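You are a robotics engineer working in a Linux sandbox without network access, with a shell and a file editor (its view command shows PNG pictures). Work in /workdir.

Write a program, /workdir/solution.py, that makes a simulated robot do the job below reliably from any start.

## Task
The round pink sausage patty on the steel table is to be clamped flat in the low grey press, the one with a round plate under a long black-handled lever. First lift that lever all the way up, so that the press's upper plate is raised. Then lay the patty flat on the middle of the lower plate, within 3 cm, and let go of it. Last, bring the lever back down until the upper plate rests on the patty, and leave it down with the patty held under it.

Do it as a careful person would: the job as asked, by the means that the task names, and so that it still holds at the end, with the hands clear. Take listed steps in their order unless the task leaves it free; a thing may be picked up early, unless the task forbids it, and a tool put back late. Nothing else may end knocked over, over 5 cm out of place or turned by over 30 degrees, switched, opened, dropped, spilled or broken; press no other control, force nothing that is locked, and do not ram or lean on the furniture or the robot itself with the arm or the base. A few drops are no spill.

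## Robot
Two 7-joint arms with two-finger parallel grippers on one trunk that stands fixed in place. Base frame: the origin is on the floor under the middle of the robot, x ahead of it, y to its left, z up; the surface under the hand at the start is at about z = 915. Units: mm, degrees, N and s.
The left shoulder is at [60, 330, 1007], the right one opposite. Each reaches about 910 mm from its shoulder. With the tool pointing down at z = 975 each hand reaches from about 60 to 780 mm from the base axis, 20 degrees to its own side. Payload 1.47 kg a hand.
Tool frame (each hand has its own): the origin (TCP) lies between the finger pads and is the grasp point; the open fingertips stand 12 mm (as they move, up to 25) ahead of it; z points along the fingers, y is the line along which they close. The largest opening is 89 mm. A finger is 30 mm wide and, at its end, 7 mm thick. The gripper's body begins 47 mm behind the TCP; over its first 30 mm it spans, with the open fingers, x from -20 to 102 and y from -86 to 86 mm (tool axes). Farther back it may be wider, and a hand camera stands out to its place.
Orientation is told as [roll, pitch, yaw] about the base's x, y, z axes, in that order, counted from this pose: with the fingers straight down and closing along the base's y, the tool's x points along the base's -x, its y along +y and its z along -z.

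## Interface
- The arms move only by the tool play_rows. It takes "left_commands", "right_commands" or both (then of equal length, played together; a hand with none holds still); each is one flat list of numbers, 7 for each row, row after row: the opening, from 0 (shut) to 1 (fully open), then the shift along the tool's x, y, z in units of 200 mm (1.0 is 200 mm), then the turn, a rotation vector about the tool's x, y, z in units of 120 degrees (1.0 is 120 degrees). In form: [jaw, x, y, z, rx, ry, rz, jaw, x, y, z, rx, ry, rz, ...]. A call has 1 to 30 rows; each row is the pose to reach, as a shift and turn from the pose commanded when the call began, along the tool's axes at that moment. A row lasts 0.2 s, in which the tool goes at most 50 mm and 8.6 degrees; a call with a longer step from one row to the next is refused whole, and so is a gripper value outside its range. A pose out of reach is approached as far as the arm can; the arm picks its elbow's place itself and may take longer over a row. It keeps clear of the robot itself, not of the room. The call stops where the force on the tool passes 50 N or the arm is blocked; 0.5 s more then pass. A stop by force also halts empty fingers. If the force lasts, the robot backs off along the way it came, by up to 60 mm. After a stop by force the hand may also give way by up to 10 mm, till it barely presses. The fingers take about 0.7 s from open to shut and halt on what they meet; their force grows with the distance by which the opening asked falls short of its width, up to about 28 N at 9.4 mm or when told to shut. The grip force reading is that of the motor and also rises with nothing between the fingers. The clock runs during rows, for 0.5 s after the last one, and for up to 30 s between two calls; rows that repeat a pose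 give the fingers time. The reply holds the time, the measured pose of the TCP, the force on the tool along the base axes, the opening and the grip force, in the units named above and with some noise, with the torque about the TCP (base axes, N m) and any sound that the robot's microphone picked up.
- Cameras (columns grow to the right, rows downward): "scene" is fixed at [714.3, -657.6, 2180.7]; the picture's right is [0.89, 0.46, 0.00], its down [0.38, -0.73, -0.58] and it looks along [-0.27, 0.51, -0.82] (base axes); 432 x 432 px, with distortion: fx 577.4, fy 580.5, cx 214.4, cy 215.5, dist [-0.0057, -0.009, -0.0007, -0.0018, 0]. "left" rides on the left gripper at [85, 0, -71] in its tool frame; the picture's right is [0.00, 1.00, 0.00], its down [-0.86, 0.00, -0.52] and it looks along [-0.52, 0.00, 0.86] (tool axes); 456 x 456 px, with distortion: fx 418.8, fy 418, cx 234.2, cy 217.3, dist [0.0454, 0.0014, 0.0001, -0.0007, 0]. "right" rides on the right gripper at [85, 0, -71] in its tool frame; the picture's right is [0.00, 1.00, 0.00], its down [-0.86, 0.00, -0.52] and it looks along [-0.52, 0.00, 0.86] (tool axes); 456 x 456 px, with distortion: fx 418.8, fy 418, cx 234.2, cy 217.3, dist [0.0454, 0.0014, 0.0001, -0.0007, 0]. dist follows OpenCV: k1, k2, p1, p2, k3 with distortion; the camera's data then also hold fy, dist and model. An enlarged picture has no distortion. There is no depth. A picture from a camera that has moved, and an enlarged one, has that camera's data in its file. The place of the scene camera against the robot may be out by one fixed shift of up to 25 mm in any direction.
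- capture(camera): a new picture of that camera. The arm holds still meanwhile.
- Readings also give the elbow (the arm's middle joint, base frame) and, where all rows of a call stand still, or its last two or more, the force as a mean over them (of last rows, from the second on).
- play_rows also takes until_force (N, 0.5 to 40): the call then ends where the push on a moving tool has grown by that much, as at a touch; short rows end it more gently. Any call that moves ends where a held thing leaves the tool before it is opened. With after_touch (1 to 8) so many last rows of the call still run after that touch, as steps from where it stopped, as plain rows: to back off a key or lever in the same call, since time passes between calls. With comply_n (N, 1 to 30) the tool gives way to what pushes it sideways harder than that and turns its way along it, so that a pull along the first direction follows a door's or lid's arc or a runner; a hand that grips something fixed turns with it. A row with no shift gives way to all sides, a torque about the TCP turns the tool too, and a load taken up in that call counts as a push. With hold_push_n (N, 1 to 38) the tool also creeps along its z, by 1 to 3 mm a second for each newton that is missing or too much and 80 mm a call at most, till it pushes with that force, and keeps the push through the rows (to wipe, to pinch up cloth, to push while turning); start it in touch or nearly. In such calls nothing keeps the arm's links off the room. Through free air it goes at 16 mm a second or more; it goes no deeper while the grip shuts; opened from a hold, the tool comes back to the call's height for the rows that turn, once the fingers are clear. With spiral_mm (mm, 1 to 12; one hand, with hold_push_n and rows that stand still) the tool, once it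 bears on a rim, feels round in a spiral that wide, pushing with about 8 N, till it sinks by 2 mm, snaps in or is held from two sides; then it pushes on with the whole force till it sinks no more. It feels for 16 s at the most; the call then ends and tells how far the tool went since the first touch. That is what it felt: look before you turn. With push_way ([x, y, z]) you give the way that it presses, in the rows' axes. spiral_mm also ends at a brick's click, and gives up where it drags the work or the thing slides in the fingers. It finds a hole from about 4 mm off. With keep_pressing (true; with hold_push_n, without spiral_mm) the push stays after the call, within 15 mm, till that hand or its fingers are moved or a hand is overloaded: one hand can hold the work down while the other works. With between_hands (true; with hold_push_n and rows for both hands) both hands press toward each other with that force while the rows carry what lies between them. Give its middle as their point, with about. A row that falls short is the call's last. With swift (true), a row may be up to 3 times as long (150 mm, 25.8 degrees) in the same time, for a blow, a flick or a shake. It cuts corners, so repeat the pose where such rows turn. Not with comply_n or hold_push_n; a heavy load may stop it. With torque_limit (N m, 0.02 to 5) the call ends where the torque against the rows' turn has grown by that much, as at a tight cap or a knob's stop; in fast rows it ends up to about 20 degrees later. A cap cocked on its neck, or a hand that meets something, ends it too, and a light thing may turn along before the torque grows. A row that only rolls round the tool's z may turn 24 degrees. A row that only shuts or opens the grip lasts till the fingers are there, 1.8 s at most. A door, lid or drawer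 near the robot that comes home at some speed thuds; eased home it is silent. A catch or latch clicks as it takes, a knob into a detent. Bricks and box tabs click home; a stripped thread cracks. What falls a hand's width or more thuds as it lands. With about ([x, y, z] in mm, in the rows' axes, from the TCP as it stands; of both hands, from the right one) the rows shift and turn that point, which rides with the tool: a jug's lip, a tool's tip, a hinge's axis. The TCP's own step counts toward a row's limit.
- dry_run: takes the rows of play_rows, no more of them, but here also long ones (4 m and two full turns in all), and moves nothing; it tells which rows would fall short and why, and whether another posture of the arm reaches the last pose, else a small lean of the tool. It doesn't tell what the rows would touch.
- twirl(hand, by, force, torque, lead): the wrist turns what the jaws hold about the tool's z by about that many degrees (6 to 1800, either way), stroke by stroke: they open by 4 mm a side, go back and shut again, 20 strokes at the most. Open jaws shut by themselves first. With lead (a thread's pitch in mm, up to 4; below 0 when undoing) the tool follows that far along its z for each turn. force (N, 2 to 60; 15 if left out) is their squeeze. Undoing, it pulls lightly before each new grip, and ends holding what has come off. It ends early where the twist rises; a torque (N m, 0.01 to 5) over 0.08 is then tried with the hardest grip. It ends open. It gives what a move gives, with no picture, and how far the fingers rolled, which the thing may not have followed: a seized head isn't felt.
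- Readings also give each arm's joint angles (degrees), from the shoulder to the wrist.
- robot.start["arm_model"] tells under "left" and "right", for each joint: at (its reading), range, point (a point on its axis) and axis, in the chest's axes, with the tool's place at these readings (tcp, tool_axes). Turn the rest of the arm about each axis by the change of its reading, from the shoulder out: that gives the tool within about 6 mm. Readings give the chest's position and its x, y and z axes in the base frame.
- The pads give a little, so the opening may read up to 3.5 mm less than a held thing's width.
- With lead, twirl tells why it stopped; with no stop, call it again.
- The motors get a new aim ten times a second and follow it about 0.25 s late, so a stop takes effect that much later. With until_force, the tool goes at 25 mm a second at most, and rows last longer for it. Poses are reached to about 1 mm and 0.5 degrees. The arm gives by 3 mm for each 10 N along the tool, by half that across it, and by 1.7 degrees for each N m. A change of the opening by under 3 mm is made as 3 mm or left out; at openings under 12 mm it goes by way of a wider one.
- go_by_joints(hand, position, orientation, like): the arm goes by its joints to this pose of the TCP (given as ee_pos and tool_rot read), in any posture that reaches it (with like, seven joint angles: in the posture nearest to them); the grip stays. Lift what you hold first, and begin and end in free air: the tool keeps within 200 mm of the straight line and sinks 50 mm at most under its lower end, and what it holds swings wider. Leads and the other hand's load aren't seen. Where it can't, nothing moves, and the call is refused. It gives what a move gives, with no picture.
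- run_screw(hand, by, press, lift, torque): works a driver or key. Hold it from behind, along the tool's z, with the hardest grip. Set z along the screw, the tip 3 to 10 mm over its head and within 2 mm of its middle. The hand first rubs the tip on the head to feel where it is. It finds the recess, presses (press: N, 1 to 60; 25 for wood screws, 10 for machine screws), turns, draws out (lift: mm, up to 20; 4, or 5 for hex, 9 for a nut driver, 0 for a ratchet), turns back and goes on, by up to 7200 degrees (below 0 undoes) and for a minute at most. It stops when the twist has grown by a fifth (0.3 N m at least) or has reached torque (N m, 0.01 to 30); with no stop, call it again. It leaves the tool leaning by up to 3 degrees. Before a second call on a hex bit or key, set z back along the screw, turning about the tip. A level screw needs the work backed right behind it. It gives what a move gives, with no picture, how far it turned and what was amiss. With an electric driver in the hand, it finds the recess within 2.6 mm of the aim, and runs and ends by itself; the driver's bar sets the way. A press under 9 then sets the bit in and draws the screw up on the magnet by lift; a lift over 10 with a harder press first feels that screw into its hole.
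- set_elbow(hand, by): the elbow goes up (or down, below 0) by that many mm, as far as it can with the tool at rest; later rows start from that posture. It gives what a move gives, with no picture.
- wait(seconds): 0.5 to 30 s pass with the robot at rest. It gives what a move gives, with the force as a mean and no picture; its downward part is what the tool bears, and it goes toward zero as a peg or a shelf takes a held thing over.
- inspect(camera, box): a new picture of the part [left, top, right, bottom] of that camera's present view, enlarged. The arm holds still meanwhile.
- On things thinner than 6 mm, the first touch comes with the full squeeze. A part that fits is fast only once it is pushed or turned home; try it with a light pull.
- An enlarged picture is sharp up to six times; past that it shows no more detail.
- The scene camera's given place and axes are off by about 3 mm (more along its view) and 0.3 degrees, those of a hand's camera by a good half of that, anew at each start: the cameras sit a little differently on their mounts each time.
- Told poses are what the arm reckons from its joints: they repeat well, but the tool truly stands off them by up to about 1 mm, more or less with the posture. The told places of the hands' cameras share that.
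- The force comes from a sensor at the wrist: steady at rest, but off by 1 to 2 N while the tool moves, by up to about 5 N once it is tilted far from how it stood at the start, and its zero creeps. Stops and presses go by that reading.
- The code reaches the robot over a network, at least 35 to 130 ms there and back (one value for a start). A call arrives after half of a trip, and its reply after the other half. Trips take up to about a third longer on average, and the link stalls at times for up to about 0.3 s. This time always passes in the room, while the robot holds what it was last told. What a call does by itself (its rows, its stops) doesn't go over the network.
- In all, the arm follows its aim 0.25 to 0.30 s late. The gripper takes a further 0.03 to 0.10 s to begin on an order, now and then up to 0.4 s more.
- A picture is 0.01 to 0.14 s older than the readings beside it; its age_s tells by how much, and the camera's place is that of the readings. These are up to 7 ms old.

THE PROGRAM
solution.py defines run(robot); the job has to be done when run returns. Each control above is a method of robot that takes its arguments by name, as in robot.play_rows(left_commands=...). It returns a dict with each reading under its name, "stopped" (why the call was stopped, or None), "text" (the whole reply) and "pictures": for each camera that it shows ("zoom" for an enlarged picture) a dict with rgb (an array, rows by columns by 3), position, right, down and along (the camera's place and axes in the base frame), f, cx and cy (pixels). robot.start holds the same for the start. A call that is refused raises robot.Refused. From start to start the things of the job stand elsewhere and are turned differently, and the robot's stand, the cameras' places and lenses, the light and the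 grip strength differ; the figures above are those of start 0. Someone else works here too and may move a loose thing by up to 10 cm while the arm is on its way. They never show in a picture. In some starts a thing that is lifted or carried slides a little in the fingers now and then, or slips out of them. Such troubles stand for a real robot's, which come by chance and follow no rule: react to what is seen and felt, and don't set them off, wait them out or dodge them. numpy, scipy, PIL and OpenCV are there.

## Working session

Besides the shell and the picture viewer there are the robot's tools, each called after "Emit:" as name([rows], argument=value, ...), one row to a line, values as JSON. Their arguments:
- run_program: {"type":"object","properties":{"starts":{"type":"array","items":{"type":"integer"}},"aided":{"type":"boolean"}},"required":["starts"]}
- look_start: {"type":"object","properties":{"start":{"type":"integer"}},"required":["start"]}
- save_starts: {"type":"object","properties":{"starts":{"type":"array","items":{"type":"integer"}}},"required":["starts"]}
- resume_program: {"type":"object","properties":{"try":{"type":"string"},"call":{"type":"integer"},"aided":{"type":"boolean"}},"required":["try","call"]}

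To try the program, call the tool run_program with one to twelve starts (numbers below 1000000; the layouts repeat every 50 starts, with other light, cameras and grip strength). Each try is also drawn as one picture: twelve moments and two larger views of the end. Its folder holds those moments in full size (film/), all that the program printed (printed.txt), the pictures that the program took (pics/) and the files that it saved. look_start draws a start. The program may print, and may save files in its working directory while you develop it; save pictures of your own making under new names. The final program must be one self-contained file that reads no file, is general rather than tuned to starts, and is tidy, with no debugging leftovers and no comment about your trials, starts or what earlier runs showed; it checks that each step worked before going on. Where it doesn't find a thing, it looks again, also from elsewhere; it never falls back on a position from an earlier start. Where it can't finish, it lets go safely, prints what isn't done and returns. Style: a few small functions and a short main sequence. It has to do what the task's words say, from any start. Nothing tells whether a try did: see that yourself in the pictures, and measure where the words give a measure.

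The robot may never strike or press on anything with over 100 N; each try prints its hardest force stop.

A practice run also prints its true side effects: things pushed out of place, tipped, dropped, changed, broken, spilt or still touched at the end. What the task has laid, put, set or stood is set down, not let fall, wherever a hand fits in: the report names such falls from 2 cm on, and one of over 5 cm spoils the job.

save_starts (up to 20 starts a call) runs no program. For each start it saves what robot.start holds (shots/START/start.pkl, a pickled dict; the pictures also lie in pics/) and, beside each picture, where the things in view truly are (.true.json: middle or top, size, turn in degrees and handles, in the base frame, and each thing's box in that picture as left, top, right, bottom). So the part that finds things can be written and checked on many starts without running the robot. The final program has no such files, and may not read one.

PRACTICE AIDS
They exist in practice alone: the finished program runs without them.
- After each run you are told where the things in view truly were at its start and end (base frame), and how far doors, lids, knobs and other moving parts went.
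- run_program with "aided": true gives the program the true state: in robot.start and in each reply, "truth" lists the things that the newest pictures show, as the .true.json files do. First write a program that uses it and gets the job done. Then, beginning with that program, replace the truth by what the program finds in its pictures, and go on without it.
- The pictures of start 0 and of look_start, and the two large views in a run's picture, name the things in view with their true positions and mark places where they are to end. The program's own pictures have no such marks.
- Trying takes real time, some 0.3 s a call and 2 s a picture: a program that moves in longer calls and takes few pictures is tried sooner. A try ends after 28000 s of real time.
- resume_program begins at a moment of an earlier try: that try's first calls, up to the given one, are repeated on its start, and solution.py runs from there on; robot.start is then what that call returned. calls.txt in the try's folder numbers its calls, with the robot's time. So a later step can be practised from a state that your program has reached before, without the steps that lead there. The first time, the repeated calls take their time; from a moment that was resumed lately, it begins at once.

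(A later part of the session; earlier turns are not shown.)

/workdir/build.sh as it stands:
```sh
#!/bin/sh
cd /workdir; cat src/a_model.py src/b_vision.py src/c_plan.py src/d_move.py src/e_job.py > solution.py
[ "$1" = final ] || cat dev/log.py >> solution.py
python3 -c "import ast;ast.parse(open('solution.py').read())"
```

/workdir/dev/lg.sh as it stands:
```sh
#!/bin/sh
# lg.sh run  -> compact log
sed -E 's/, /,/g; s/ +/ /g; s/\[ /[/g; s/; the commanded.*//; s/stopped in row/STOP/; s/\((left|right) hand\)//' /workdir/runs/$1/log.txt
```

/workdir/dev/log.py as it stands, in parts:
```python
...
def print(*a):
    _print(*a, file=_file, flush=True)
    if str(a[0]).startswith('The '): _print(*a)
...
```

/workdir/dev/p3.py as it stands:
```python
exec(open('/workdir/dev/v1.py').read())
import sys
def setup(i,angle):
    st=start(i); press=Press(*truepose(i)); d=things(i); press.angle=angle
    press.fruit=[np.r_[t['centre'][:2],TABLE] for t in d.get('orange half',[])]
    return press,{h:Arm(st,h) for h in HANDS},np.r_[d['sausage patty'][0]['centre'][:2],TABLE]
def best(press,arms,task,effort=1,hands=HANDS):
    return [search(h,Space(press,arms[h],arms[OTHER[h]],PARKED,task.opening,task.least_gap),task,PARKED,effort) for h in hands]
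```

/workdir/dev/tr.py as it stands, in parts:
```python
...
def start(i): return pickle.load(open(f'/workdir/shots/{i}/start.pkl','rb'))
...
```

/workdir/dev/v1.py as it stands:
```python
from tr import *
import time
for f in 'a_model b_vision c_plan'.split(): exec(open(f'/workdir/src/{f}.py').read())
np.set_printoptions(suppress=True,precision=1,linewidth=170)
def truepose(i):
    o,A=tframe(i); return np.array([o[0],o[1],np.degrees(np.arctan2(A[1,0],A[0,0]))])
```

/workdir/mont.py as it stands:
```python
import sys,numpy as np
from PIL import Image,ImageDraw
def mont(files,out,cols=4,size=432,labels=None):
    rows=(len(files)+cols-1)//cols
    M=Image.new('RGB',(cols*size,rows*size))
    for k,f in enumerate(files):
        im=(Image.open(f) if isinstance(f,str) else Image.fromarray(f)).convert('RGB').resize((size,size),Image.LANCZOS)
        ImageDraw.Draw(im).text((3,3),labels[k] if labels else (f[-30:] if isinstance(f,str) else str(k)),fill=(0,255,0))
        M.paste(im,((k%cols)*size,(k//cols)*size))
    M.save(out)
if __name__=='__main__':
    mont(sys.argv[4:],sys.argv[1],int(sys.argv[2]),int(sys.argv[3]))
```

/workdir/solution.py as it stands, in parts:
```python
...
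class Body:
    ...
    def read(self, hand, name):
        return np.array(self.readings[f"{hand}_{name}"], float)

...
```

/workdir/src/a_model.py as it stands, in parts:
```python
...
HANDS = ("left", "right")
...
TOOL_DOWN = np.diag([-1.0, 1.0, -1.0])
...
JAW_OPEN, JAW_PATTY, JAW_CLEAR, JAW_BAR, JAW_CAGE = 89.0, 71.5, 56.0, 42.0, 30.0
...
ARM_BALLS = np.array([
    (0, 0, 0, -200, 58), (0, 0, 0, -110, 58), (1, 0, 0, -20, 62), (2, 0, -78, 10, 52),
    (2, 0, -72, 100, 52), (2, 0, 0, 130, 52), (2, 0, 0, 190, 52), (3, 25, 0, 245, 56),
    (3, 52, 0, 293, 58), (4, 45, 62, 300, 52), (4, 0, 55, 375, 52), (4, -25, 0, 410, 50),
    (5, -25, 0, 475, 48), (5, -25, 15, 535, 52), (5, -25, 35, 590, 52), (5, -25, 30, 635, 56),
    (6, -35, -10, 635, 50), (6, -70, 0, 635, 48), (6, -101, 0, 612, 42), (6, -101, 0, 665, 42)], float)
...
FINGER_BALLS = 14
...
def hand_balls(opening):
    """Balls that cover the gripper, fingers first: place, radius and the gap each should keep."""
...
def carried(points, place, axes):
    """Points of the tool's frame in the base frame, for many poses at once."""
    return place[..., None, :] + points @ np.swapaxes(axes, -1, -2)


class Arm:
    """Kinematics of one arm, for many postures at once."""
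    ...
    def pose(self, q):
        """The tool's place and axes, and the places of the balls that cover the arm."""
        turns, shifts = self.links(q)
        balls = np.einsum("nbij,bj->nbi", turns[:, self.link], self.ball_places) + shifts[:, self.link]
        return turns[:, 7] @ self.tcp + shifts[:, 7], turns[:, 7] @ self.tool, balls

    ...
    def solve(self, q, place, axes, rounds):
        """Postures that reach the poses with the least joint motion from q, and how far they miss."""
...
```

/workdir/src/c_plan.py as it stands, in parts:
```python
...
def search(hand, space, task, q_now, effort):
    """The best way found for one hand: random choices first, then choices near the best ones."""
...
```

```bash
cd /workdir; ls runs | tail -14 | tr '\n' ' '; echo; for d in runs/043_*; do echo "$d slips $(grep -c 'held thing left' $d/log.txt) refused $(grep -c REFUSED $d/log.txt) blocked $(grep -c -i 'blocked' $d/log.txt) limit $(grep -c 'passed its limit' $d/log.txt) go-stops $(grep 'go_b' $d/log.txt | grep -c stopped) lifts $(grep -c '>> lift_patty' $d/log.txt) homeNone $(grep -c 'home_in None' $d/log.txt) lever $(grep '>> swing_lever' $d/log.txt | awk '{printf $3" "}')"; done; ./build.sh final; rm -rf src_bak10; cp -r src src_bak10; rm -f final_db0a.py.txt; awk 'length>120' solution.py | wc -l; python3 - <<'EOF'
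import ast,re
s=open('/workdir/solution.py').read()
t=ast.parse(s)
names={n.name for n in ast.walk(t) if isinstance(n,(ast.FunctionDef,ast.ClassDef))}
for n in t.body:
    if isinstance(n,ast.Assign): names|={x.id for x in ast.walk(n.targets[0]) if isinstance(x,ast.Name)}
    if isinstance(n,(ast.Import,ast.ImportFrom)): names|={a.asname or a.name for a in n.names}
print('unused:',[n for n in names if len(re.findall(r'\b'+n+r'\b',s))<2])
for f in ast.walk(t):
    if isinstance(f,ast.FunctionDef):
        st={x.id for x in ast.walk(f) if isinstance(x,ast.Name) and isinstance(x.ctx,ast.Store)}|{a.arg for a in f.args.args}
        ld={x.id for x in ast.walk(f) if isinstance(x,ast.Name) and isinstance(x.ctx,ast.Load)}
        if st-ld-{'_','self'}: print(f.name,st-ld)
print(re.findall(r'open\(|print\(|truth',s))
EOF
md5sum solution.py
```

```text
041_start530 042_start530 043_start530 043_start600 043_start607 043_start612 043_start623 043_start625 043_start630 043_start641 043_start657 043_start673 043_start680 043_start691 
runs/043_start530 slips 4 refused 2 blocked 0 limit 0 go-stops 0 lifts 4 homeNone 1 lever bears bears 
runs/043_start600 slips 1 refused 0 blocked 0 limit 0 go-stops 0 lifts 2 homeNone 0 lever bears bears 
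runs/043_start607 slips 0 refused 0 blocked 0 limit 0 go-stops 0 lifts 2 homeNone 0 lever bears bears 
runs/043_start612 slips 0 refused 0 blocked 0 limit 0 go-stops 0 lifts 1 homeNone 0 lever bears bears 
runs/043_start623 slips 2 refused 4 blocked 0 limit 0 go-stops 0 lifts 4 homeNone 3 lever bears bears 
runs/043_start625 slips 0 refused 0 blocked 0 limit 0 go-stops 0 lifts 1 homeNone 0 lever bears bears 
runs/043_start630 slips 0 refused 1 blocked 0 limit 0 go-stops 0 lifts 2 homeNone 0 lever bears bears 
runs/043_start641 slips 4 refused 1 blocked 0 limit 0 go-stops 0 lifts 4 homeNone 0 lever bears bears 
runs/043_start657 slips 0 refused 0 blocked 7 limit 0 go-stops 0 lifts 1 homeNone 0 lever stalls stalls stalls bears bears 
runs/043_start673 slips 0 refused 1 blocked 1 limit 0 go-stops 1 lifts 2 homeNone 2 lever bears bears 
runs/043_start680 slips 0 refused 2 blocked 1 limit 0 go-stops 0 lifts 2 homeNone 1 lever bears bears 
runs/043_start691 slips 0 refused 0 blocked 0 limit 0 go-stops 0 lifts 1 homeNone 0 lever bears bears 
0
unused: []
['print(']
8517ebbcf2ba28a5cef439493664e42e  solution.py
```

```bash
cd /workdir && dev/lg.sh 043_start673 | grep -v '>> search' | grep -i -B9 -A9 blocked | cut -c1-230; echo ------; dev/lg.sh 043_start680 | grep -v '>> search' | grep -i -B4 -A4 blocked | cut -c1-230; echo -----; dev/lg.sh 043_start657 | grep -i blocked | cut -c1-230; echo ----; grep -h REFUSED runs/043_*/log.txt | cut -c1-170; echo; grep -l 'go_b.*stopped' runs/0[234]*/log.txt
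```

```text
#1 capture {'camera': 'scene'}
>> fit_press Press [578.4 236.1 3.4] fruit [] [2.2s]
#2 go_b dq143 10.8 r [107.5,-346.5,1380.6] [23.9,-40.9,29.1] F [1.8,0.8,-4.0] op 89.0 0.1 q [-32 53 -151 82 -47 149 -94] stopped : the arm was blocked (upper arm on something outside)
#3 go_b dq2 12.8 r [-29.4,-434.7,1397.8] [21.1,-42.1,81.3] F [0.5,-0.3,-3.5] op 89.0 0.0 q [-17 38 -134 66 -31 138 -92] 
#4 go_b dq2 14.0 r [-28.4,-605.1,1399.1] [19.2,-30.6,133.7] F [-0.3,-0.9,-1.0] op 89.0 0.0 q [-5 25 -119 52 -14 126 -92] 
#5 go_b dq2 15.3 r [-34.0,-627.3,1383.4] [18.3,-13.0,122.4] F [-0.5,-0.8,-0.5] op 89.0 0.2 q [-8 14 -109 45 -8 130 -67] 
#6 go_b dq4 16.6 r [-34.2,-628.3,1383.1] [10.1,2.3,109.2] F [-0.1,-0.4,-0.1] op 89.0 0.1 q [-10 5 -102 40 -2 133 -42] 
#7 go_b dq0 18.1 r [57.1,-632.2,1336.4] [-12.0,5.4,132.7] F [0.7,0.4,-0.5] op 89.0 0.1 q [-9 -15 -66 53 -1 134 -28] 
#8 go_b dq1 19.5 r [124.8,-510.8,1358.4] [-15.3,12.9,157.7] F [0.6,0.5,-1.2] op 89.0 0.0 q [-5 -35 -33 66 0 134 -14] 
#9 go_b dq0 21.0 r [80.1,-330.0,1355.2] [0.1,20.2,-179.9] F [0.6,0.9,-0.5] op 89.0 0.2 q [0 -55 0 80 0 135 0] 
#10 go_b dq1 24.1 l [409.7,179.7,1330.3] [-4.2,1.8,37.3] F [-0.3,-0.1,-0.1] op 89.0 0.0 q [24 6 -4 45 5 127 -120] 
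#11 go_b dq3 25.4 l [546.5,237.1,1265.4] [-6.2,5.4,76.4] F [0.2,0.1,-0.4] op 89.0 0.1 q [15 15 -12 48 10 112 -95] 
------
#158 play n3 336.1 l [898.9,242.3,979.2] [78.9,20.9,-134.9] F [4.8,-2.6,22.6] op 34.0 11.5 q [7 57 -16 60 112 49 -45] 
>> feel_lever (0.29356976426444875,8049.354026709987) [0.0s]
#159 play n3 337.3 l [898.6,242.3,978.2] [78.5,20.8,-134.8] F [4.3,-2.7,24.6] op 34.0 12.0 q [7 57 -16 60 112 49 -44] 
>> feel_lever (0.13178355123073618,8704.453391281526) [0.0s]
#160 play n3 339.0 l [898.8,241.4,979.8] [78.6,20.7,-135.0] F [-0.4,0.1,2.0] op 29.9 1.5 q [7 56 -16 60 112 49 -44] STOP 3 : the arm was blocked (hand on something outside)
>> feel_lever (0.11971876436828859,1416.4984372480524) [0.0s]
#161 play n3 340.4 l [897.0,247.0,984.2] [80.7,23.6,-134.5] F [1.7,-0.9,1.1] op 29.9 1.2 q [6 56 -15 61 114 50 -50] 
>> swing_lever bears [0.1s]
#162 play n3 341.9 l [897.4,248.9,983.2] [80.7,23.7,-134.5] F [2.0,1.7,-0.7] op 55.9 0.1 q [6 56 -15 61 114 50 -50] 
-----
#30 play n4 85.0 l [856.8,56.8,992.3] [76.6,36.9,-147.2] F [2.1,2.0,-4.0] op 30.7 2.5 q [-132 -78 102 68 155 67 -40] STOP 4 : the arm was blocked (hand on something outside)
#47 play n4 140.2 l [857.8,55.3,991.3] [77.0,36.0,-146.6] F [2.1,2.1,-3.7] op 30.4 2.0 q [-132 -78 103 68 155 66 -40] STOP 4 : the arm was blocked (hand on something outside)
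#48 play n4 143.1 l [858.0,56.6,992.5] [76.8,36.2,-146.2] F [2.1,2.0,-4.5] op 30.4 2.5 q [-132 -77 103 68 155 66 -40] STOP 4 : the arm was blocked (hand on something outside)
#49 play n4 145.9 l [857.7,57.0,993.2] [76.7,36.6,-146.3] F [2.2,2.5,-4.5] op 30.7 2.8 q [-132 -77 103 69 154 66 -40] STOP 4 : the arm was blocked (hand on something outside)
#50 play n4 148.8 l [857.5,57.4,993.8] [76.7,36.6,-146.4] F [2.8,2.4,-4.8] op 30.7 2.7 q [-132 -76 103 69 154 66 -40] STOP 4 : the arm was blocked (hand on something outside)
#73 play n4 220.4 l [857.4,57.1,993.8] [76.6,37.0,-147.1] F [1.5,2.3,-3.5] op 30.7 1.9 q [-132 -78 102 68 155 67 -40] STOP 4 : the arm was blocked (hand on something outside)
#193 play n3 497.7 l [894.1,40.1,966.0] [72.3,22.8,-145.4] F [-3.0,0.8,2.4] op 30.4 1.4 q [20 70 -16 37 99 37 -28] STOP 3 : the arm was blocked (hand on something outside)
----
#55 go_by_joints REFUSED it found no way there; nothing moved {'hand': 'left', 'position': array([ 269.2,  327.5, 1688.7]), 'orientation': array([-136.1,   53.4,  -64.3])
#151 go_by_joints REFUSED it found no way there; nothing moved {'hand': 'left', 'position': array([ 462.3,  280.5, 1235. ]), 'orientation': array([-144. ,   52.1,  -26.2]
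#19 go_by_joints REFUSED it found no way there; nothing moved {'hand': 'left', 'position': array([ 471.4,  158.3, 1362.1]), 'orientation': array([ 63.6,  15.3, 164.9]), '
#176 go_by_joints REFUSED it found no way there; nothing moved {'hand': 'left', 'position': array([ 485.3,  290. , 1234.8]), 'orientation': array([-144.4,   51.4,  -33.9]
#183 go_by_joints REFUSED it found no way there; nothing moved {'hand': 'left', 'position': array([ 485.3,  290. , 1234.8]), 'orientation': array([-144.4,   51.4,  -33.9]
#187 go_by_joints REFUSED it found no way there; nothing moved {'hand': 'left', 'position': array([ 485.3,  290. , 1234.8]), 'orientation': array([-144.4,   51.4,  -33.9]
#110 go_by_joints REFUSED it found no way there; nothing moved {'hand': 'left', 'position': array([ 469.6,  280.1, 1234.1]), 'orientation': array([-144.2,   51. ,  -31.3]
#162 go_by_joints REFUSED it found no way there; nothing moved {'hand': 'left', 'position': array([ 304.8,  -96.2, 1399.6]), 'orientation': array([ 66.8, -57.6, 175.5]), 
#120 go_by_joints REFUSED it found no way there; nothing moved {'hand': 'left', 'position': array([ 551. ,  376.3, 1359. ]), 'orientation': array([-65. ,  38.4,  42.4]), 
#20 go_by_joints REFUSED it found no way there; nothing moved {'hand': 'left', 'position': array([ 348.4,   56.8, 1335.5]), 'orientation': array([ 67.6,  -2.2, 153.9]), '
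#24 go_by_joints REFUSED it found no way there; nothing moved {'hand': 'left', 'position': array([ 575.8,  106.6, 1385.2]), 'orientation': array([  91.9,   52.5, -168.6])

runs/043_start673/log.txt
```

Emit:
save_starts(starts=[673])

```text
shots/673: start.pkl, pics/000_scene.true.json, pics/000_right.true.json, pics/000_left.true.json
```

```bash
cd /workdir && ls runs/043_start673/film; python3 mont.py pics/m2.png 3 432 $(ls runs/043_start673/film/* | head -3); cd dev; python3 - <<'EOF'
exec(open("p3.py").read())
import glob
s=start(673); print(s['right_joint angles'],s['right_ee_pos'],s['right_tool_rot'],s['right_elbow'], s['arm_model']['right']['range'])
for i in (23,1023,1073): print(i,start(i)['right_joint angles'],start(i)['left_joint angles'])
EOF
cd ..; echo; cat runs/0[234]*/log.txt | grep -o 'go_b dq[0-9]*' | sed 's/.*dq//' | sort -n | uniq -c | tail -22 | tr '\n' ';'; echo; grep -E 'go_b dq([2-9][0-9]|[0-9]{3})' runs/0[234]*/log.txt | cut -c1-200
```

```text
00_0s.png
01_17s.png
02_37s.png
03_71s.png
04_91s.png
05_109s.png
06_125s.png
07_166s.png
08_228s.png
09_345s.png
10_405s.png
11_422s.png
[65.2, -41.9, -29.8, 98.8, -21.9, 117.2, -148.4] [327.1, -329.8, 1229.6] [0.1, 0.0, 0.1] [16.0, -487.9, 1255.9] [[-175.0, 175.0], [-116.0, 118.0], [-175.0, 175.0], [-3.0, 181.0], [-175.0, 175.0], [-95.0, 178.0], [-175.0, 175.0]]
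23 [65.1, -41.8, -29.8, 98.8, -21.9, 117.2, -148.4] [51.7, -6.1, -12.4, 44.3, -2.2, 141.8, -142.1]
1023 [65.2, -41.9, -29.8, 98.9, -22.0, 117.1, -148.5] [31.7, -2.8, 4.4, 40.4, 0.4, 142.2, -143.4]
1073 [65.1, -42.0, -29.8, 98.9, -21.9, 117.2, -148.4] [53.0, -9.3, -12.4, 47.4, -3.2, 141.6, -141.8]

      1 37;      1 40;      1 47;      1 49;      1 50;      1 51;     13 54;      1 56;      1 66;      1 73;      2 92;      1 143;      1 174;      1 177;      1 180;      1 186;      1 190;      1 198;      1 201;      1 204;      1 211;      1 237;
runs/020_start107/log.txt:#24 go_b dq25 65.7 l [648.2, 121.1, 1284.4] [5.5, 53.6, 159.6] F [-0.5, 1.2, 0.0] op 56.2 0.0 q [-81 -32  72  90  64  55 -38] 
runs/020_start123/log.txt:#81 go_b dq22 195.4 l [489.2, 47.3, 1030.1] [-0.1, -14.2, -0.5] F [0.1, -0.1, 0.0] op 89.0 0.1 q [  41   -2   -4  112  -10   58 -140] 
runs/020_start123/log.txt:#82 go_b dq33 196.9 l [494.0, 36.4, 1021.0] [0.1, -12.8, -6.2] F [0.3, -0.3, -0.1] op 89.0 0.0 q [  41    0   -4  111   -8   58 -146] 
runs/020_start39/log.txt:#107 go_b dq54 207.7 l [80.4, 328.8, 1355.4] [0.0, 19.8, 179.8] F [0.4, -0.9, -0.4] op 55.7 0.0 q [ 54 -51   9  78 -16 141  46] 
runs/020_start42/log.txt:#16 go_b dq23 25.0 r [81.3, -329.5, 1355.5] [-0.2, 20.1, 179.9] F [0.0, 0.0, 0.1] op 88.8 0.0 q [ 23 -54   4  80  -7 136  20] 
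runs/020_start44/log.txt:#77 go_b dq26 155.8 l [538.7, 232.3, 1020.3] [0.1, -0.8, 63.3] F [-0.6, -0.4, 0.2] op 88.8 0.1 q [  -1    2   13  106   -1   72 -104] 
runs/020_start46/log.txt:#18 go_b dq23 27.8 r [81.4, -329.6, 1355.0] [-0.2, 20.0, 179.8] F [-0.1, -0.5, 1.2] op 88.9 0.1 q [ 23 -54   4  80  -7 136  20] 
runs/020_start46/log.txt:#102 go_b dq54 194.5 l [80.4, 329.9, 1355.2] [0.2, 20.1, -179.8] F [0.3, 1.2, -0.2] op 88.5 0.0 q [ 54 -51   9  78 -16 141  47] 
runs/020_start47/log.txt:#17 go_b dq23 25.2 r [80.9, -330.1, 1355.0] [0.0, 19.9, 179.8] F [-0.4, 0.3, 0.4] op 88.8 0.2 q [ 23 -54   4  80  -8 136  20] 
runs/020_start47/log.txt:#58 go_b dq23 101.8 l [80.2, 330.1, 1355.2] [0.4, 20.1, -179.9] F [-0.4, -0.2, 0.3] op 55.7 0.1 q [ 23 -54   4  80  -7 136  20] 
runs/027_start130/log.txt:#22 go_b dq198 49.7 l [384.3, 131.6, 1339.6] [67.6, 30.0, 158.2] F [-0.1, -0.3, -0.1] op 56.0 0.1 q [ -36   20   53   60 -125  -95  164] 
runs/027_start130/log.txt:#136 go_b dq211 354.1 l [425.7, 360.3, 1401.7] [-93.8, 78.3, 20.5] F [0.4, -0.2, -0.2] op 56.0 0.1 q [  90  -25 -105   68 -115  -88   92] 
runs/027_start130/log.txt:#203 go_b dq204 473.3 l [373.7, 200.1, 1551.6] [154.9, 26.6, 177.9] F [0.1, -0.4, -0.5] op 56.0 0.1 q [-34  38  78  66 -72 -88 149] 
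runs/027_start130/log.txt:#224 go_b dq37 520.8 l [416.9, 113.1, 1458.7] [140.3, 43.3, -166.8] F [0.1, -0.4, -0.2] op 56.3 0.1 q [ 78 -15 -67 104 109 105 -56] 
runs/027_start130/log.txt:#225 go_b dq66 522.2 l [506.1, 147.5, 1456.1] [164.6, 31.1, -135.9] F [0.7, 0.3, -0.6] op 56.3 0.1 q [110 -19 -96 105 126 102 -76] 
runs/027_start157/log.txt:#25 go_b dq22 68.0 l [608.0, 168.8, 1258.1] [37.6, 46.6, -170.3] F [0.6, 0.8, -0.3] op 55.9 0.0 q [-65 -29  55 105  72  59 -33] 
runs/027_start157/log.txt:#49 go_b dq29 145.8 l [413.5, -10.9, 1320.7] [83.9, 4.0, 174.7] F [0.6, 1.4, 0.4] op 55.5 0.1 q [-16 -19  25 112  92  87  -8] 
runs/027_start157/log.txt:#82 go_b dq33 230.8 l [583.8, -48.4, 1338.3] [77.9, 28.3, -163.6] F [0.6, 1.6, 0.1] op 55.5 0.0 q [-77 -18  87  89  94  58 -20] 
runs/027_start157/log.txt:#118 go_b dq20 334.4 l [677.6, 22.9, 1218.3] [63.0, 46.5, -174.3] F [0.8, 1.2, -0.1] op 55.9 0.1 q [-108  -30  102   89  102   70  -48] 
runs/027_start173/log.txt:#21 go_b dq50 42.8 l [103.7, 322.8, 1351.9] [26.1, 57.6, 91.1] F [-0.2, -0.8, 0.0] op 56.0 0.0 q [  6 -38 -34  96  52 154 -76] 
runs/027_start173/log.txt:#106 go_b dq26 233.6 l [419.4, 424.5, 1439.4] [-32.4, 18.5, 86.7] F [0.3, 0.3, -0.3] op 56.0 0.0 q [ -44   -2    3   45   39  117 -104] 
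runs/027_start173/log.txt:#113 go_b dq180 247.5 l [467.8, 344.4, 1356.2] [-70.3, 33.2, 50.7] F [-0.7, 0.1, -0.8] op 56.0 0.1 q [  -9    6  -32   73 -103  -94   46] 
runs/027_start173/log.txt:#114 go_b dq174 249.3 l [459.6, 304.7, 1310.9] [-92.0, 57.9, 42.5] F [-0.6, 0.0, -1.2] op 56.0 0.0 q [-10 -12 -22 117 -90 -78  42] 
runs/027_start207/log.txt:#24 go_b dq27 66.2 l [653.7, 55.4, 1285.6] [78.2, 24.1, -150.1] F [-1.8, 0.8, 1.1] op 56.1 0.1 q [-86 -21  86  96 101  57 -23] 
runs/027_start207/log.txt:#88 go_b dq34 265.7 l [320.3, 306.8, 1340.2] [49.2, 23.3, -166.7] F [-1.9, 0.8, -0.3] op 55.6 0.1 q [-76 -39   9 103  69 132 -26] 
runs/027_start64/log.txt:#11 go_b dq20 18.3 r [457.9, -125.1, 1354.8] [16.5, -9.2, -37.0] F [0.7, 0.9, -0.7] op 88.8 0.1 q [  10    3   20   50   -3  108 -116] 
runs/027_start64/log.txt:#18 go_b dq23 28.3 r [80.4, -330.4, 1355.7] [-0.2, 20.3, -179.9] F [0.5, 0.6, 0.0] op 88.8 0.1 q [ 23 -54   4  80  -8 136  20] 
runs/027_start91/log.txt:#17 go_b dq54 27.1 r [212.2, -313.1, 1308.2] [-0.4, 21.9, -138.6] F [0.1, -0.2, -0.2] op 88.9 0.1 q [-49 -48   1  96  30 128 -70] 
runs/027_start91/log.txt:#55 go_b dq54 102.2 l [81.2, 330.2, 1355.6] [0.4, 20.0, -180.0] F [0.5, -0.2, 0.0] op 56.2 0.0 q [ 54 -51   9  78 -16 141  46] 
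runs/027_start91/log.txt:#57 go_b dq30 104.8 l [127.1, 345.0, 1429.3] [35.5, 44.9, -151.7] F [0.9, 0.6, 0.1] op 56.2 0.0 q [ 78 -61  17  87 -44 123  68] 
runs/028_start123/log.txt:#35 go_b dq25 92.2 r [282.7, -36.2, 1581.1] [-72.4, 10.1, -161.4] F [-0.4, 0.0, -1.7] op 42.2 0.1 q [ 36   4 -33  39  88 109  35] 
runs/028_start123/log.txt:#155 go_b dq33 397.4 r [80.5, -328.9, 1355.8] [-0.2, 20.0, -179.9] F [0.6, -0.4, -0.1] op 30.1 0.2 q [ 33 -53   6  79 -10 138  28] 
runs/028_start123/log.txt:#170 go_b dq73 438.8 r [119.0, -329.9, 1357.5] [-18.6, 39.6, -162.2] F [-0.4, -0.2, -0.2] op 30.1 0.1 q [-26 -56 -20  94  34 129 -38] 
runs/028_start123/log.txt:#171 go_b dq51 439.9 r [100.1, -348.1, 1339.6] [-45.3, 42.1, 178.9] F [-0.1, 0.0, -0.4] op 30.1 0.0 q [-24 -60 -31 106  42 128 -30] 
runs/028_start123/log.txt:#239 go_b dq92 578.6 l [80.1, 330.2, 1355.6] [0.1, 20.0, 179.9] F [0.2, -0.2, 0.3] op 56.0 0.2 q [ 92 -44  13  74 -23 152  81] 
runs/028_start157/log.txt:#131 go_b dq32 287.7 l [314.2, 216.0, 1322.8] [-52.2, 57.9, 30.7] F [0.5, 1.1, -0.1] op 56.2 0.1 q [ -20  -31   -7  114   69  120 -119] 
runs/028_start157/log.txt:#298 go_b dq54 561.2 l [80.2, 330.8, 1355.5] [0.3, 19.8, -179.9] F [0.3, 0.6, -0.2] op 56.2 0.0 q [ 54 -51   9  78 -16 142  46] 
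runs/028_start207/log.txt:#112 go_b dq186 271.1 l [428.9, 24.5, 1413.5] [-100.9, 65.0, -8.6] F [-2.4, -0.4, 1.2] op 56.1 0.0 q [ -2  12  12  71 -89 -79  72] 
runs/028_start207/log.txt:#144 go_b dq25 357.7 l [256.0, 145.0, 1340.7] [-6.0, 39.8, 120.9] F [-1.2, 1.2, 0.2] op 55.6 0.0 q [  8 -52   6 107  27  90 -35] 
runs/030_start207/log.txt:#99 go_b dq54 209.7 l [80.3, 329.7, 1355.0] [0.0, 20.0, 179.9] F [0.0, 0.1, -0.6] op 56.5 0.1 q [ 54 -51   9  78 -16 141  46] 
runs/030_start207/log.txt:#102 go_b dq49 213.6 l [170.4, 343.0, 1363.6] [42.3, 39.9, -166.7] F [-1.4, 0.7, 0.0] op 56.5 0.0 q [  3 -69 -19 108  23 100   0] 
runs/030_start223/log.txt:#3 go_b dq22 7.3 r [195.0, -279.4, 1258.6] [5.3, -10.1, 28.5] F [-0.3, 0.3, -0.3] op 88.9 0.1 q [  40  -54   -8  107   -2  116 -175] 
runs/030_start223/log.txt:#116 go_b dq23 282.7 l [660.8, 421.9, 1431.2] [-35.7, 37.2, 151.3] F [0.4, -0.1, -0.4] op 88.5 0.0 q [ -23   38  110   24 -106  100  -16] 
runs/030_start223/log.txt:#150 go_b dq26 368.4 l [620.9, 301.6, 1443.5] [34.9, 43.0, -129.7] F [1.1, -0.1, 0.0] op 88.9 0.1 q [ 24   1 -18  60  -9  66  42] 
runs/030_start223/log.txt:#151 go_b dq47 370.2 l [627.9, 374.4, 1411.1] [28.5, 41.9, -131.2] F [0.6, -0.2, 0.0] op 88.9 0.1 q [ 19   1 -22  64  -5  66  35] 
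runs/030_start223/log.txt:#207 go_b dq92 489.3 l [80.1, 330.9, 1355.1] [0.0, 19.9, 179.8] F [0.2, 0.4, -0.3] op 55.6 0.0 q [ 92 -44  13  74 -23 152  81] 
runs/030_start230/log.txt:#142 go_b dq54 335.2 l [81.1, 329.6, 1354.8] [0.2, 19.9, -179.8] F [0.1, -0.1, 0.7] op 55.8 0.0 q [ 54 -51   9  78 -16 141  47] 
runs/030_start273/log.txt:#3 go_b dq24 8.2 r [102.9, -299.9, 1283.7] [25.5, 9.6, -63.2] F [0.3, -0.3, -1.1] op 88.7 0.1 q [  -1  -69   -8  107   16  123 -108] 
runs/030_start273/log.txt:#117 go_b dq237 264.3 l [414.2, 332.9, 1349.5] [-57.6, 50.0, 47.5] F [0.0, -0.2, 0.0] op 55.5 0.0 q [108 -52 -50  58 165 -85 112] 
runs/030_start307/log.txt:#24 go_b dq25 65.9 l [647.3, 120.0, 1286.3] [5.6, 53.5, 160.1] F [0.6, -0.4, -0.3] op 56.0 0.0 q [-81 -32  72  90  63  56 -37] 
runs/030_start52/log.txt:#13 go_b dq20 19.9 l [473.9, 30.0, 1217.3] [-0.1, 30.9, 79.6] F [0.0, -0.4, -0.1] op 88.7 0.0 q [134 -39 -74  81 -16  86 -47] 
runs/030_start52/log.txt:#170 go_b dq54 330.6 l [80.4, 330.1, 1355.2] [-0.1, 20.1, 179.9] F [0.2, 0.0, 0.2] op 88.7 0.0 q [ 54 -51   9  78 -17 141  46] 
runs/030_start52/log.txt:#229 go_b dq54 457.9 r [80.2, -330.5, 1355.0] [-0.1, 19.8, -179.9] F [0.5, 0.0, 0.7] op 88.7 0.1 q [ 54 -51   9  78 -16 142  46] 
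runs/031_start0/log.txt:#19 go_b dq54 30.5 r [81.2, -329.8, 1355.7] [-0.1, 19.9, 179.9] F [-0.1, 0.3, -0.4] op 88.9 0.0 q [ 54 -51   9  78 -16 141  46]  LEVER 95.0
runs/039_start530/log.txt:#18 go_b dq177 49.6 l [293.7, 147.7, 1343.1] [61.0, 38.1, 156.2] F [0.3, 0.1, 0.1] op 56.1 0.1 q [ 134  -60  -28   82  149  -80 -141]  LEVER 95.0
runs/039_start530/log.txt:#184 go_b dq54 386.2 l [80.9, 329.9, 1354.6] [-0.2, 20.2, 179.7] F [0.1, 0.0, -0.1] op 56.5 0.0 q [ 54 -51   9  78 -17 141  46]  LEVER 99.3
runs/043_start530/log.txt:#126 go_b dq20 351.4 l [758.5, 304.5, 1085.0] [-4.1, 12.0, 139.9] F [-0.2, 0.2, 0.1] op 88.8 0.1 q [ -4  54  27  20 -19  95 -34] 
runs/043_start607/log.txt:#101 go_b dq201 304.7 l [402.4, 225.5, 1380.1] [-74.5, 60.9, 49.2] F [-0.5, -0.5, 0.0] op 55.7 0.0 q [ -12  -17  -11   99 -102  -79   71] 
runs/043_start623/log.txt:#86 go_b dq21 220.8 l [496.8, 71.9, 1018.6] [-0.2, -21.4, 34.6] F [0.3, -1.0, 0.4] op 88.9 0.0 q [ 61   0 -22 112 -23  64 -97] 
runs/043_start623/log.txt:#178 go_b dq20 471.4 l [284.1, 338.5, 1329.9] [-92.4, 26.1, 1.7] F [0.8, 0.5, -1.6] op 55.7 0.1 q [  22  -50  -48  123   58  104 -148] 
runs/043_start623/log.txt:#227 go_b dq56 563.4 l [80.4, 330.4, 1355.6] [0.0, 19.9, 179.8] F [-0.5, -1.3, -0.1] op 56.3 0.1 q [-56 -50 -10  78  17 142 -49] 
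runs/043_start630/log.txt:#2 go_b dq190 10.2 r [113.4, -324.0, 1299.5] [30.9, -5.1, 43.0] F [-1.4, -0.3, -0.4] op 88.9 0.0 q [-119  -48   24   88  -15  158   18] 
runs/043_start630/log.txt:#22 go_b dq21 53.3 l [510.5, 238.4, 1314.8] [37.0, 24.8, 160.2] F [-0.9, -0.2, 0.6] op 56.2 0.0 q [ 10   1 -23  70  46 106 -26] 
runs/043_start630/log.txt:#83 go_b dq40 204.0 r [239.3, -275.1, 1279.9] [22.2, 15.4, -129.6] F [0.0, 0.6, 0.4] op 88.9 0.0 q [ 53 -55   0 110 -25 109  -6] 
runs/043_start641/log.txt:#135 go_b dq54 294.9 l [81.1, 329.6, 1354.9] [0.1, 20.0, -180.0] F [0.4, -0.1, 0.2] op 88.7 0.1 q [ 54 -51   9  78 -16 141  46] 
runs/043_start673/log.txt:#2 go_b dq143 10.8 r [107.5, -346.5, 1380.6] [23.9, -40.9, 29.1] F [1.8, 0.8, -4.0] op 89.0 0.1 q [ -32   53 -151   82  -47  149  -94] stopped (right hand): the arm was block
runs/043_start680/log.txt:#15 go_b dq54 30.0 l [80.7, 329.7, 1355.1] [-0.1, 20.0, 179.7] F [0.5, 0.2, 0.4] op 88.7 0.1 q [ 54 -51   9  78 -16 141  46] 
runs/043_start680/log.txt:#27 go_b dq36 58.0 l [703.5, 61.8, 1197.0] [69.5, 31.7, -175.8] F [1.0, 1.5, -1.0] op 55.9 0.1 q [ 51  40 -73  78 111  92 -36] 
```

View /workdir/pics/m2.png

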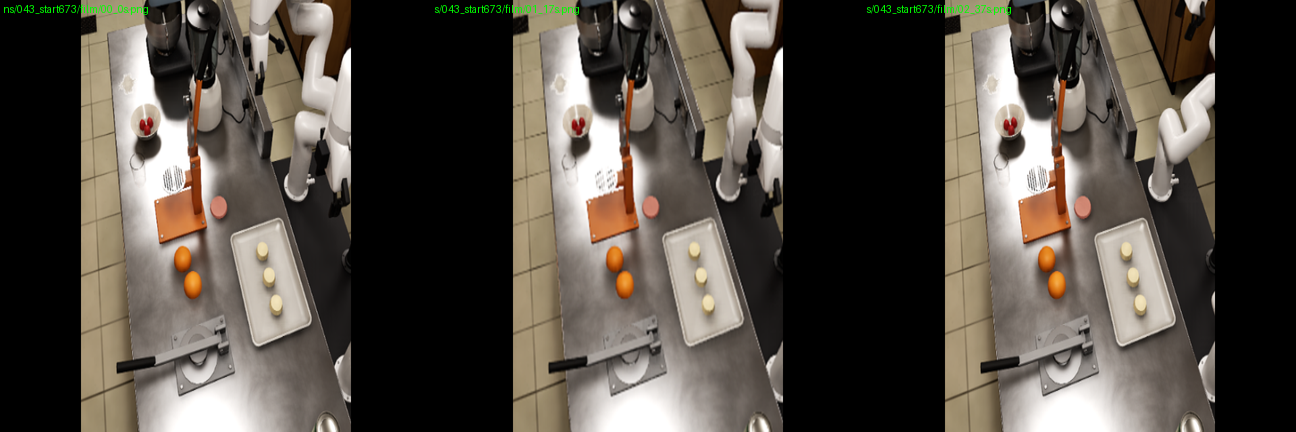

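```bash
cd /workdir/dev && cat > h1.py <<'EOF'
exec(open("p3.py").read())
import glob,re
st=start(0); arms={h:Arm(st,h) for h in HANDS}
num=lambda s: np.array([float(x) for x in re.findall(r'-?\d+\.?\d*',s)])
rows=[]
for f in sorted(glob.glob('/workdir/runs/0[1234]*/log.txt')):
    i=int(f.split('start')[1].split('/')[0]); last={h:np.array(start(i%50)[h+'_joint angles']) for h in HANDS}
    for l in open(f):
        if 'go_by_joints REFUSED' in l and "'like'" in l:
            h=re.search(r"'hand': '(\w+)'",l)[1]; q=num(l.split("'like'")[1])[:7]
            if len(q)==7: rows.append(('REF',f[14:-8],l.split()[0],h,q,last[h],l.split('REFUSED')[1][:30]))
            continue
        m=re.match(r'#\d+ (go_b|play) (\w+) [\d.]+ ([lr]) (\[.*?\]) (\[.*?\]) F.* q (\[.*?\])',l)
        if not m: continue
        h={'l':'left','r':'right'}[m[3]]; q=num(m[6])
        if m[1]=='go_b':
            dq=int(m[2][2:])
            if dq>100 and 'stopped' not in l:
                ax=Rotation.from_euler('xyz',num(m[5]),degrees=True).as_matrix()@TOOL_DOWN
                w,miss=arms[h].solve(last[h][None],num(m[4])[None],ax[None],30)
                rows.append(('FLIP',f[14:-8],l.split()[0],h,w[0],last[h],dq))
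            else: rows.append(('OK',f[14:-8],l.split()[0],h,q,last[h],dq))
        last[h]=q
pickle.dump(rows,open('h1.pkl','wb'))
hb=hand_balls(JAW_OPEN)[FINGER_BALLS-1:]
def own(h,q):
    place,axes,balls=arms[h].pose(q[None])
    g=np.linalg.norm(carried(hb[:,:3],place,axes)[0][:,None]-balls[0,None,:16],axis=2)-hb[:,3,None]-ARM_BALLS[:16,4]
    return g[:,:14].min(), g[-2].min(), g[-2].argmin()
if __name__=='__main__':
  for r in rows:
    if r[0]!='OK': print(r[0],r[1],r[2],r[3][0],r[4].round().astype(int),'from',r[5].round().astype(int),np.round(own(r[3],r[4])),r[6])
  ok=np.array([own(r[3],r[4]) for r in rows if r[0]=='OK']); print(len(ok),np.percentile(ok[:,:2],[0,.1,.5,1,5,20],axis=0))
EOF
python3 h1.py
```

```text
REF 013_start23 #21 l [ 27 -29 -46 133  78 101 -65] from [-17 -30 -12 113  62 128 -53] [ 85. 155.  15.]  it found no way there; nothin
REF 013_start23 #61 l [ 39 -24 -74  93  61 125 -64] from [ 66 -12 -98  74  54 125 -85] [ 60. 155.  15.]  it found no way there; nothin
FLIP 013_start36 #85 l [ 23  -9 -12  87  75  84  61] from [ 20 -20 -12  86  56  96  46] [ 97. 134.  15.] 116
REF 013_start57 #22 l [ 75 -33 -63 101  84 106 -13] from [-35 -18  -4  90  90 153 -20] [ 80. 163.  15.]  it found no way there; nothin
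FLIP 013_start57 #161 l [-33 -36   2 121  80 104  19] from [-30 -42   1 106  57 118   6] [ 81. 156.  15.] 183
REF 013_start9 #82 l [-14   7  47  80  51  61  60] from [-9 -8 34 79 38 80 45] [107. 135.  15.]  it found no way there; nothin
REF 016_start30 #21 l [  6   0  -8  71  58 128   2] from [  4 -28  -4  76  29 131   1] [ 57. 161.  15.]  it found no way there; nothin
REF 016_start30 #127 l [ -13   -6  -14  136  107  118 -148] from [ -20  -24  -10  130   88   98 -125] [68. 87. 13.]  it found no way there; nothin
REF 016_start30 #132 l [ -13   -6  -14  136  107  118 -148] from [  -5  -32  -24  145   82  109 -146] [68. 87. 13.]  it found no way there; nothin
REF 016_start30 #137 l [ -13   -6  -14  136  107  118 -148] from [ -27  -22  -10  132   88  112 -147] [68. 87. 13.]  it found no way there; nothin
REF 016_start41 #173 l [ -87    4   98   85   68   50 -101] from [-119  -30   90   54   70   83  -94] [109. 136.  15.]  it found no way there; nothin
FLIP 016_start41 #478 l [-49  -5 -35  35  97 114 -22] from [-53  -2 -44  31 109 114 -26] [ 72. 163.  15.] 190
REF 016_start7 #79 l [-52 -18  36 105 101  95 -23] from [-30 -16  34  90  65  88 -34] [ 89. 163.  15.]  it found no way there; nothin
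REF 016_start7 #80 l [-35 -28  29 113  96  92 -32] from [-30 -16  34  90  65  88 -34] [ 91. 163.  15.]  it found no way there; nothin
FLIP 016_start73 #150 l [ -57  -15   13  107   98  116 -121] from [-67 -28  13  82  85 107 -95] [ 70. 121.  13.] 207
REF 016_start73 #151 l [ -26   -2   -2  132  107  120 -147] from [ 102  -27 -111   70 -111  -86   67] [66. 85. 13.]  it found no way there; nothin
REF 016_start73 #160 l [ -26   -2   -2  132  107  120 -147] from [ -28  -16   -2  128   86   98 -123] [66. 85. 13.]  it found no way there; nothin
REF 016_start73 #164 l [ -26   -2   -2  132  107  120 -147] from [ -13  -17  -25  130   83  116 -156] [66. 85. 13.]  it found no way there; nothin
REF 018_start13 #81 r [ 47 -55  -2 102 -19 117 -43] from [ 50 -31  -2 100 -22 110 -50] [ 69. 161.  15.]  it found no way there; nothin
FLIP 019_start20 #22 l [-79 -62  20 132 104 166 -19] from [-89 -49  20 106  89 171 -19] [ -2. 131.  13.] 196
FLIP 019_start33 #107 l [  0 -18  10  99  74  77  56] from [  0 -27   8  94  55  92  43] [101. 137.  15.] 156
FLIP 019_start33 #108 l [-29  59 122  61 146 -49 -44] from [-13  45 125  38 138 -78 -70] [ 44. 161.  15.] 127
REF 019_start35 #76 l [-3 -5 21 84 71 74 56] from [  1 -17  13  83  52  88  42] [102. 137.  15.]  it found no way there; nothin
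REF 020_start123 #20 l [ 17 -34 -32 102  53 122 -20] from [  9 -45 -16  91  26 128 -10] [ 64. 163.  15.]  it found no way there; nothin
REF 020_start38 #84 l [ 44  24 -31  59  69  77  80] from [ 44  23 -29  47  41  91  45] [101. 122.  15.]  it found no way there; nothin
REF 020_start48 #83 l [ 19  15   1  75  73  60 121] from [ 15  14  18  66  43  79 105] [107.  98.  15.]  it found no way there; nothin
FLIP 027_start130 #22 l [ 11 -18 -14 101  67 105 -30] from [  3 -31  -4  96  39 104 -26] [ 81. 163.  15.] 198
REF 027_start130 #23 l [ 33  -6 -34 105  92 102 -32] from [ -36   20   53   60 -125  -95  164] [ 83. 163.  15.]  it found no way there; nothin
FLIP 027_start130 #136 l [-90 -22  29 106 104 128 -97] from [-97 -23  30  89  92 123 -73] [ 57. 134.  13.] 211
REF 027_start130 #137 l [ -35  -15   -6  122  101  116 -123] from [  90  -25 -105   68 -115  -88   92] [ 70. 118.  13.]  it found no way there; nothin
REF 027_start130 #145 l [  -4  -11  -24  139  105  113 -148] from [  -5  -16  -23  121   86   91 -114] [73. 94. 13.]  it found no way there; nothin
FLIP 027_start130 #203 l [ 70 -21 -56 107 129 110 -29] from [ 59 -26 -47 101 104 115 -24] [ 76. 163.  15.] 204
REF 027_start130 #246 l [ 21  15 -14  57 114 112 -62] from [ 16 -10 -15  71  87 112 -56] [ 74. 155.  15.]  it found no way there; nothin
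REF 027_start157 #50 l [-54 -23  58 126 135  92 -16] from [-16 -19  25 112  92  87  -8] [ 92. 163.  15.]  it found no way there; nothin
REF 027_start173 #109 l [   6   -6  -42  104   88  115 -144] from [  -7   -5  -38   74   71  117 -140] [72. 96. 13.]  it found no way there; nothin
REF 027_start173 #111 l [   6   -9  -51  103   86  116 -139] from [ -10    1  -42   70   64  124 -147] [70. 98. 13.]  it found no way there; nothin
FLIP 027_start173 #113 l [ -11  -28  -16  109   64   80 -134] from [ -13  -14  -21   84   43   98 -141] [ 99. 115.  15.] 180
FLIP 027_start173 #114 l [ -3 -13 -29 117 -91 -76  41] from [  -9    6  -32   73 -103  -94   46] [  5. 128.  13.] 174
REF 028_start157 #22 l [-26 -66  28 136 -53  98 -74] from [-16 -62  18 117 -36 111 -49] [ 87. 151.  15.]  it found no way there; nothin
REF 028_start207 #86 l [-34 -11  35  94  82  83 -68] from [-43 -32  26  95  47 114 -55] [ 97. 153.  15.]  it found no way there; nothin
REF 028_start207 #110 l [ -18    8   31   96   96  110 -107] from [-15 -14  17  90  78 105 -80] [ 77. 132.  15.]  it found no way there; nothin
REF 028_start207 #111 l [-10  10  50  84  91  85 -72] from [-15 -14  17  90  78 105 -80] [ 96. 152.  15.]  it found no way there; nothin
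FLIP 028_start207 #112 l [ -13  -20   18  107  100   84 -113] from [-15 -14  17  90  78 105 -80] [ 97. 129.  15.] 186
REF 030_start207 #35 r [  2 -12  12  86  65  76 -40] from [  4 -26   7  84  42  95 -26] [101. 162.  15.]  it found no way there; nothin
REF 030_start223 #2 r [  26  -59    2  118  -21  109 -156] from [  65  -42  -30   99  -22  117 -148] [78. 94. 13.]  it found no way there; nothin
REF 030_start223 #129 l [-18 -20  42  90 -55 104 107] from [-30  -7  48  67 -30 113 135] [ 81. 104.  15.]  it found no way there; nothin
FLIP 030_start273 #117 l [ -66  -21   15  100   78  121 -126] from [ -92  -36   26   68   44  120 -102] [ 65. 108.  13.] 237
REF 030_start273 #118 l [ -34   -4    4  133  106  119 -146] from [108 -52 -50  58 165 -85 112] [67. 87. 13.]  it found no way there; nothin
REF 030_start357 #87 l [  11   -8  -23  126   91  116 -145] from [   8  -24  -24  128   70  120 -139] [70. 93. 13.]  it found no way there; nothin
FLIP 039_start530 #18 l [ 20 -40 -17 114  58  96 -29] from [  9 -47  -8  97  29 116 -14] [ 88. 163.  15.] 177
REF 039_start530 #146 l [  -8  -11  -20  141  106  114 -149] from [ -28  -24  -13  136   79  110 -117] [73. 92. 13.]  it found no way there; nothin
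REF 039_start530 #149 l [  -8  -11  -20  141  106  114 -149] from [ -38  -34   -1  138   87  104 -149] [73. 92. 13.]  it found no way there; nothin
REF 043_start530 #55 l [ 60 -13 -77  63 125 112 -66] from [ 54  -7 -79  42  97  93 -68] [ 74. 154.  15.]  it found no way there; nothin
REF 043_start530 #151 l [ -20  -14   -9  143  108  112 -148] from [ -19  -31  -10  134   86   84 -134] [74. 95. 13.]  it found no way there; nothin
FLIP 043_start607 #101 l [ -51  -48   11  124   93   97 -106] from [-56 -52   8 113  73 107 -90] [ 87. 133.  15.] 201
REF 043_start623 #19 l [ 32   2 -44  74  70 113 -11] from [ 16 -20 -11  65  36 123  21] [ 73. 163.  15.]  it found no way there; nothin
REF 043_start623 #176 l [  24   -4  -52  132  104  117 -147] from [  22   -8  -56  103   77  118 -114] [69. 89. 13.]  it found no way there; nothin
REF 043_start623 #183 l [  24   -4  -52  132  104  117 -147] from [  20  -11  -51  109   75  118 -151] [69. 89. 13.]  it found no way there; nothin
REF 043_start623 #187 l [  24   -4  -52  132  104  117 -147] from [  -8  -12  -29  128   83  112 -122] [69. 89. 13.]  it found no way there; nothin
FLIP 043_start630 #2 r [  69  -63  -21   97   13  131 -158] from [  65  -42  -30   99  -22  117 -148] [53. 56. 13.] 190
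REF 043_start630 #110 l [ -38   -8    9  138  108  120 -147] from [ -39  -15    4  119   76  103 -154] [66. 84. 13.]  it found no way there; nothin
REF 043_start641 #162 l [ 46 -10 -12  90  74  83  71] from [ 49 -20  -7  87  51  97  65] [ 98. 128.  15.]  it found no way there; nothin
REF 043_start673 #120 l [ -38    3    3   78   72  101 -132] from [ -36    0    5   64   43   97 -139] [ 84. 116.  15.]  it found no way there; nothin
REF 043_start680 #20 l [ 60 -16 -41  94  58 102   7] from [ 55 -30 -20  85  24 102  12] [ 84. 160.  15.]  it found no way there; nothin
REF 043_start680 #24 l [ 52   1 -54  89  92  82 -52] from [ 44   2 -45  77  62  95 -40] [ 98. 159.  15.]  it found no way there; nothin
5722 [[ -9.9  59.1]
 [ 22.2  71.1]
 [ 40.   80.4]
 [ 47.9  84.7]
 [ 47.9 103.2]
 [ 61.3 130.8]]
```

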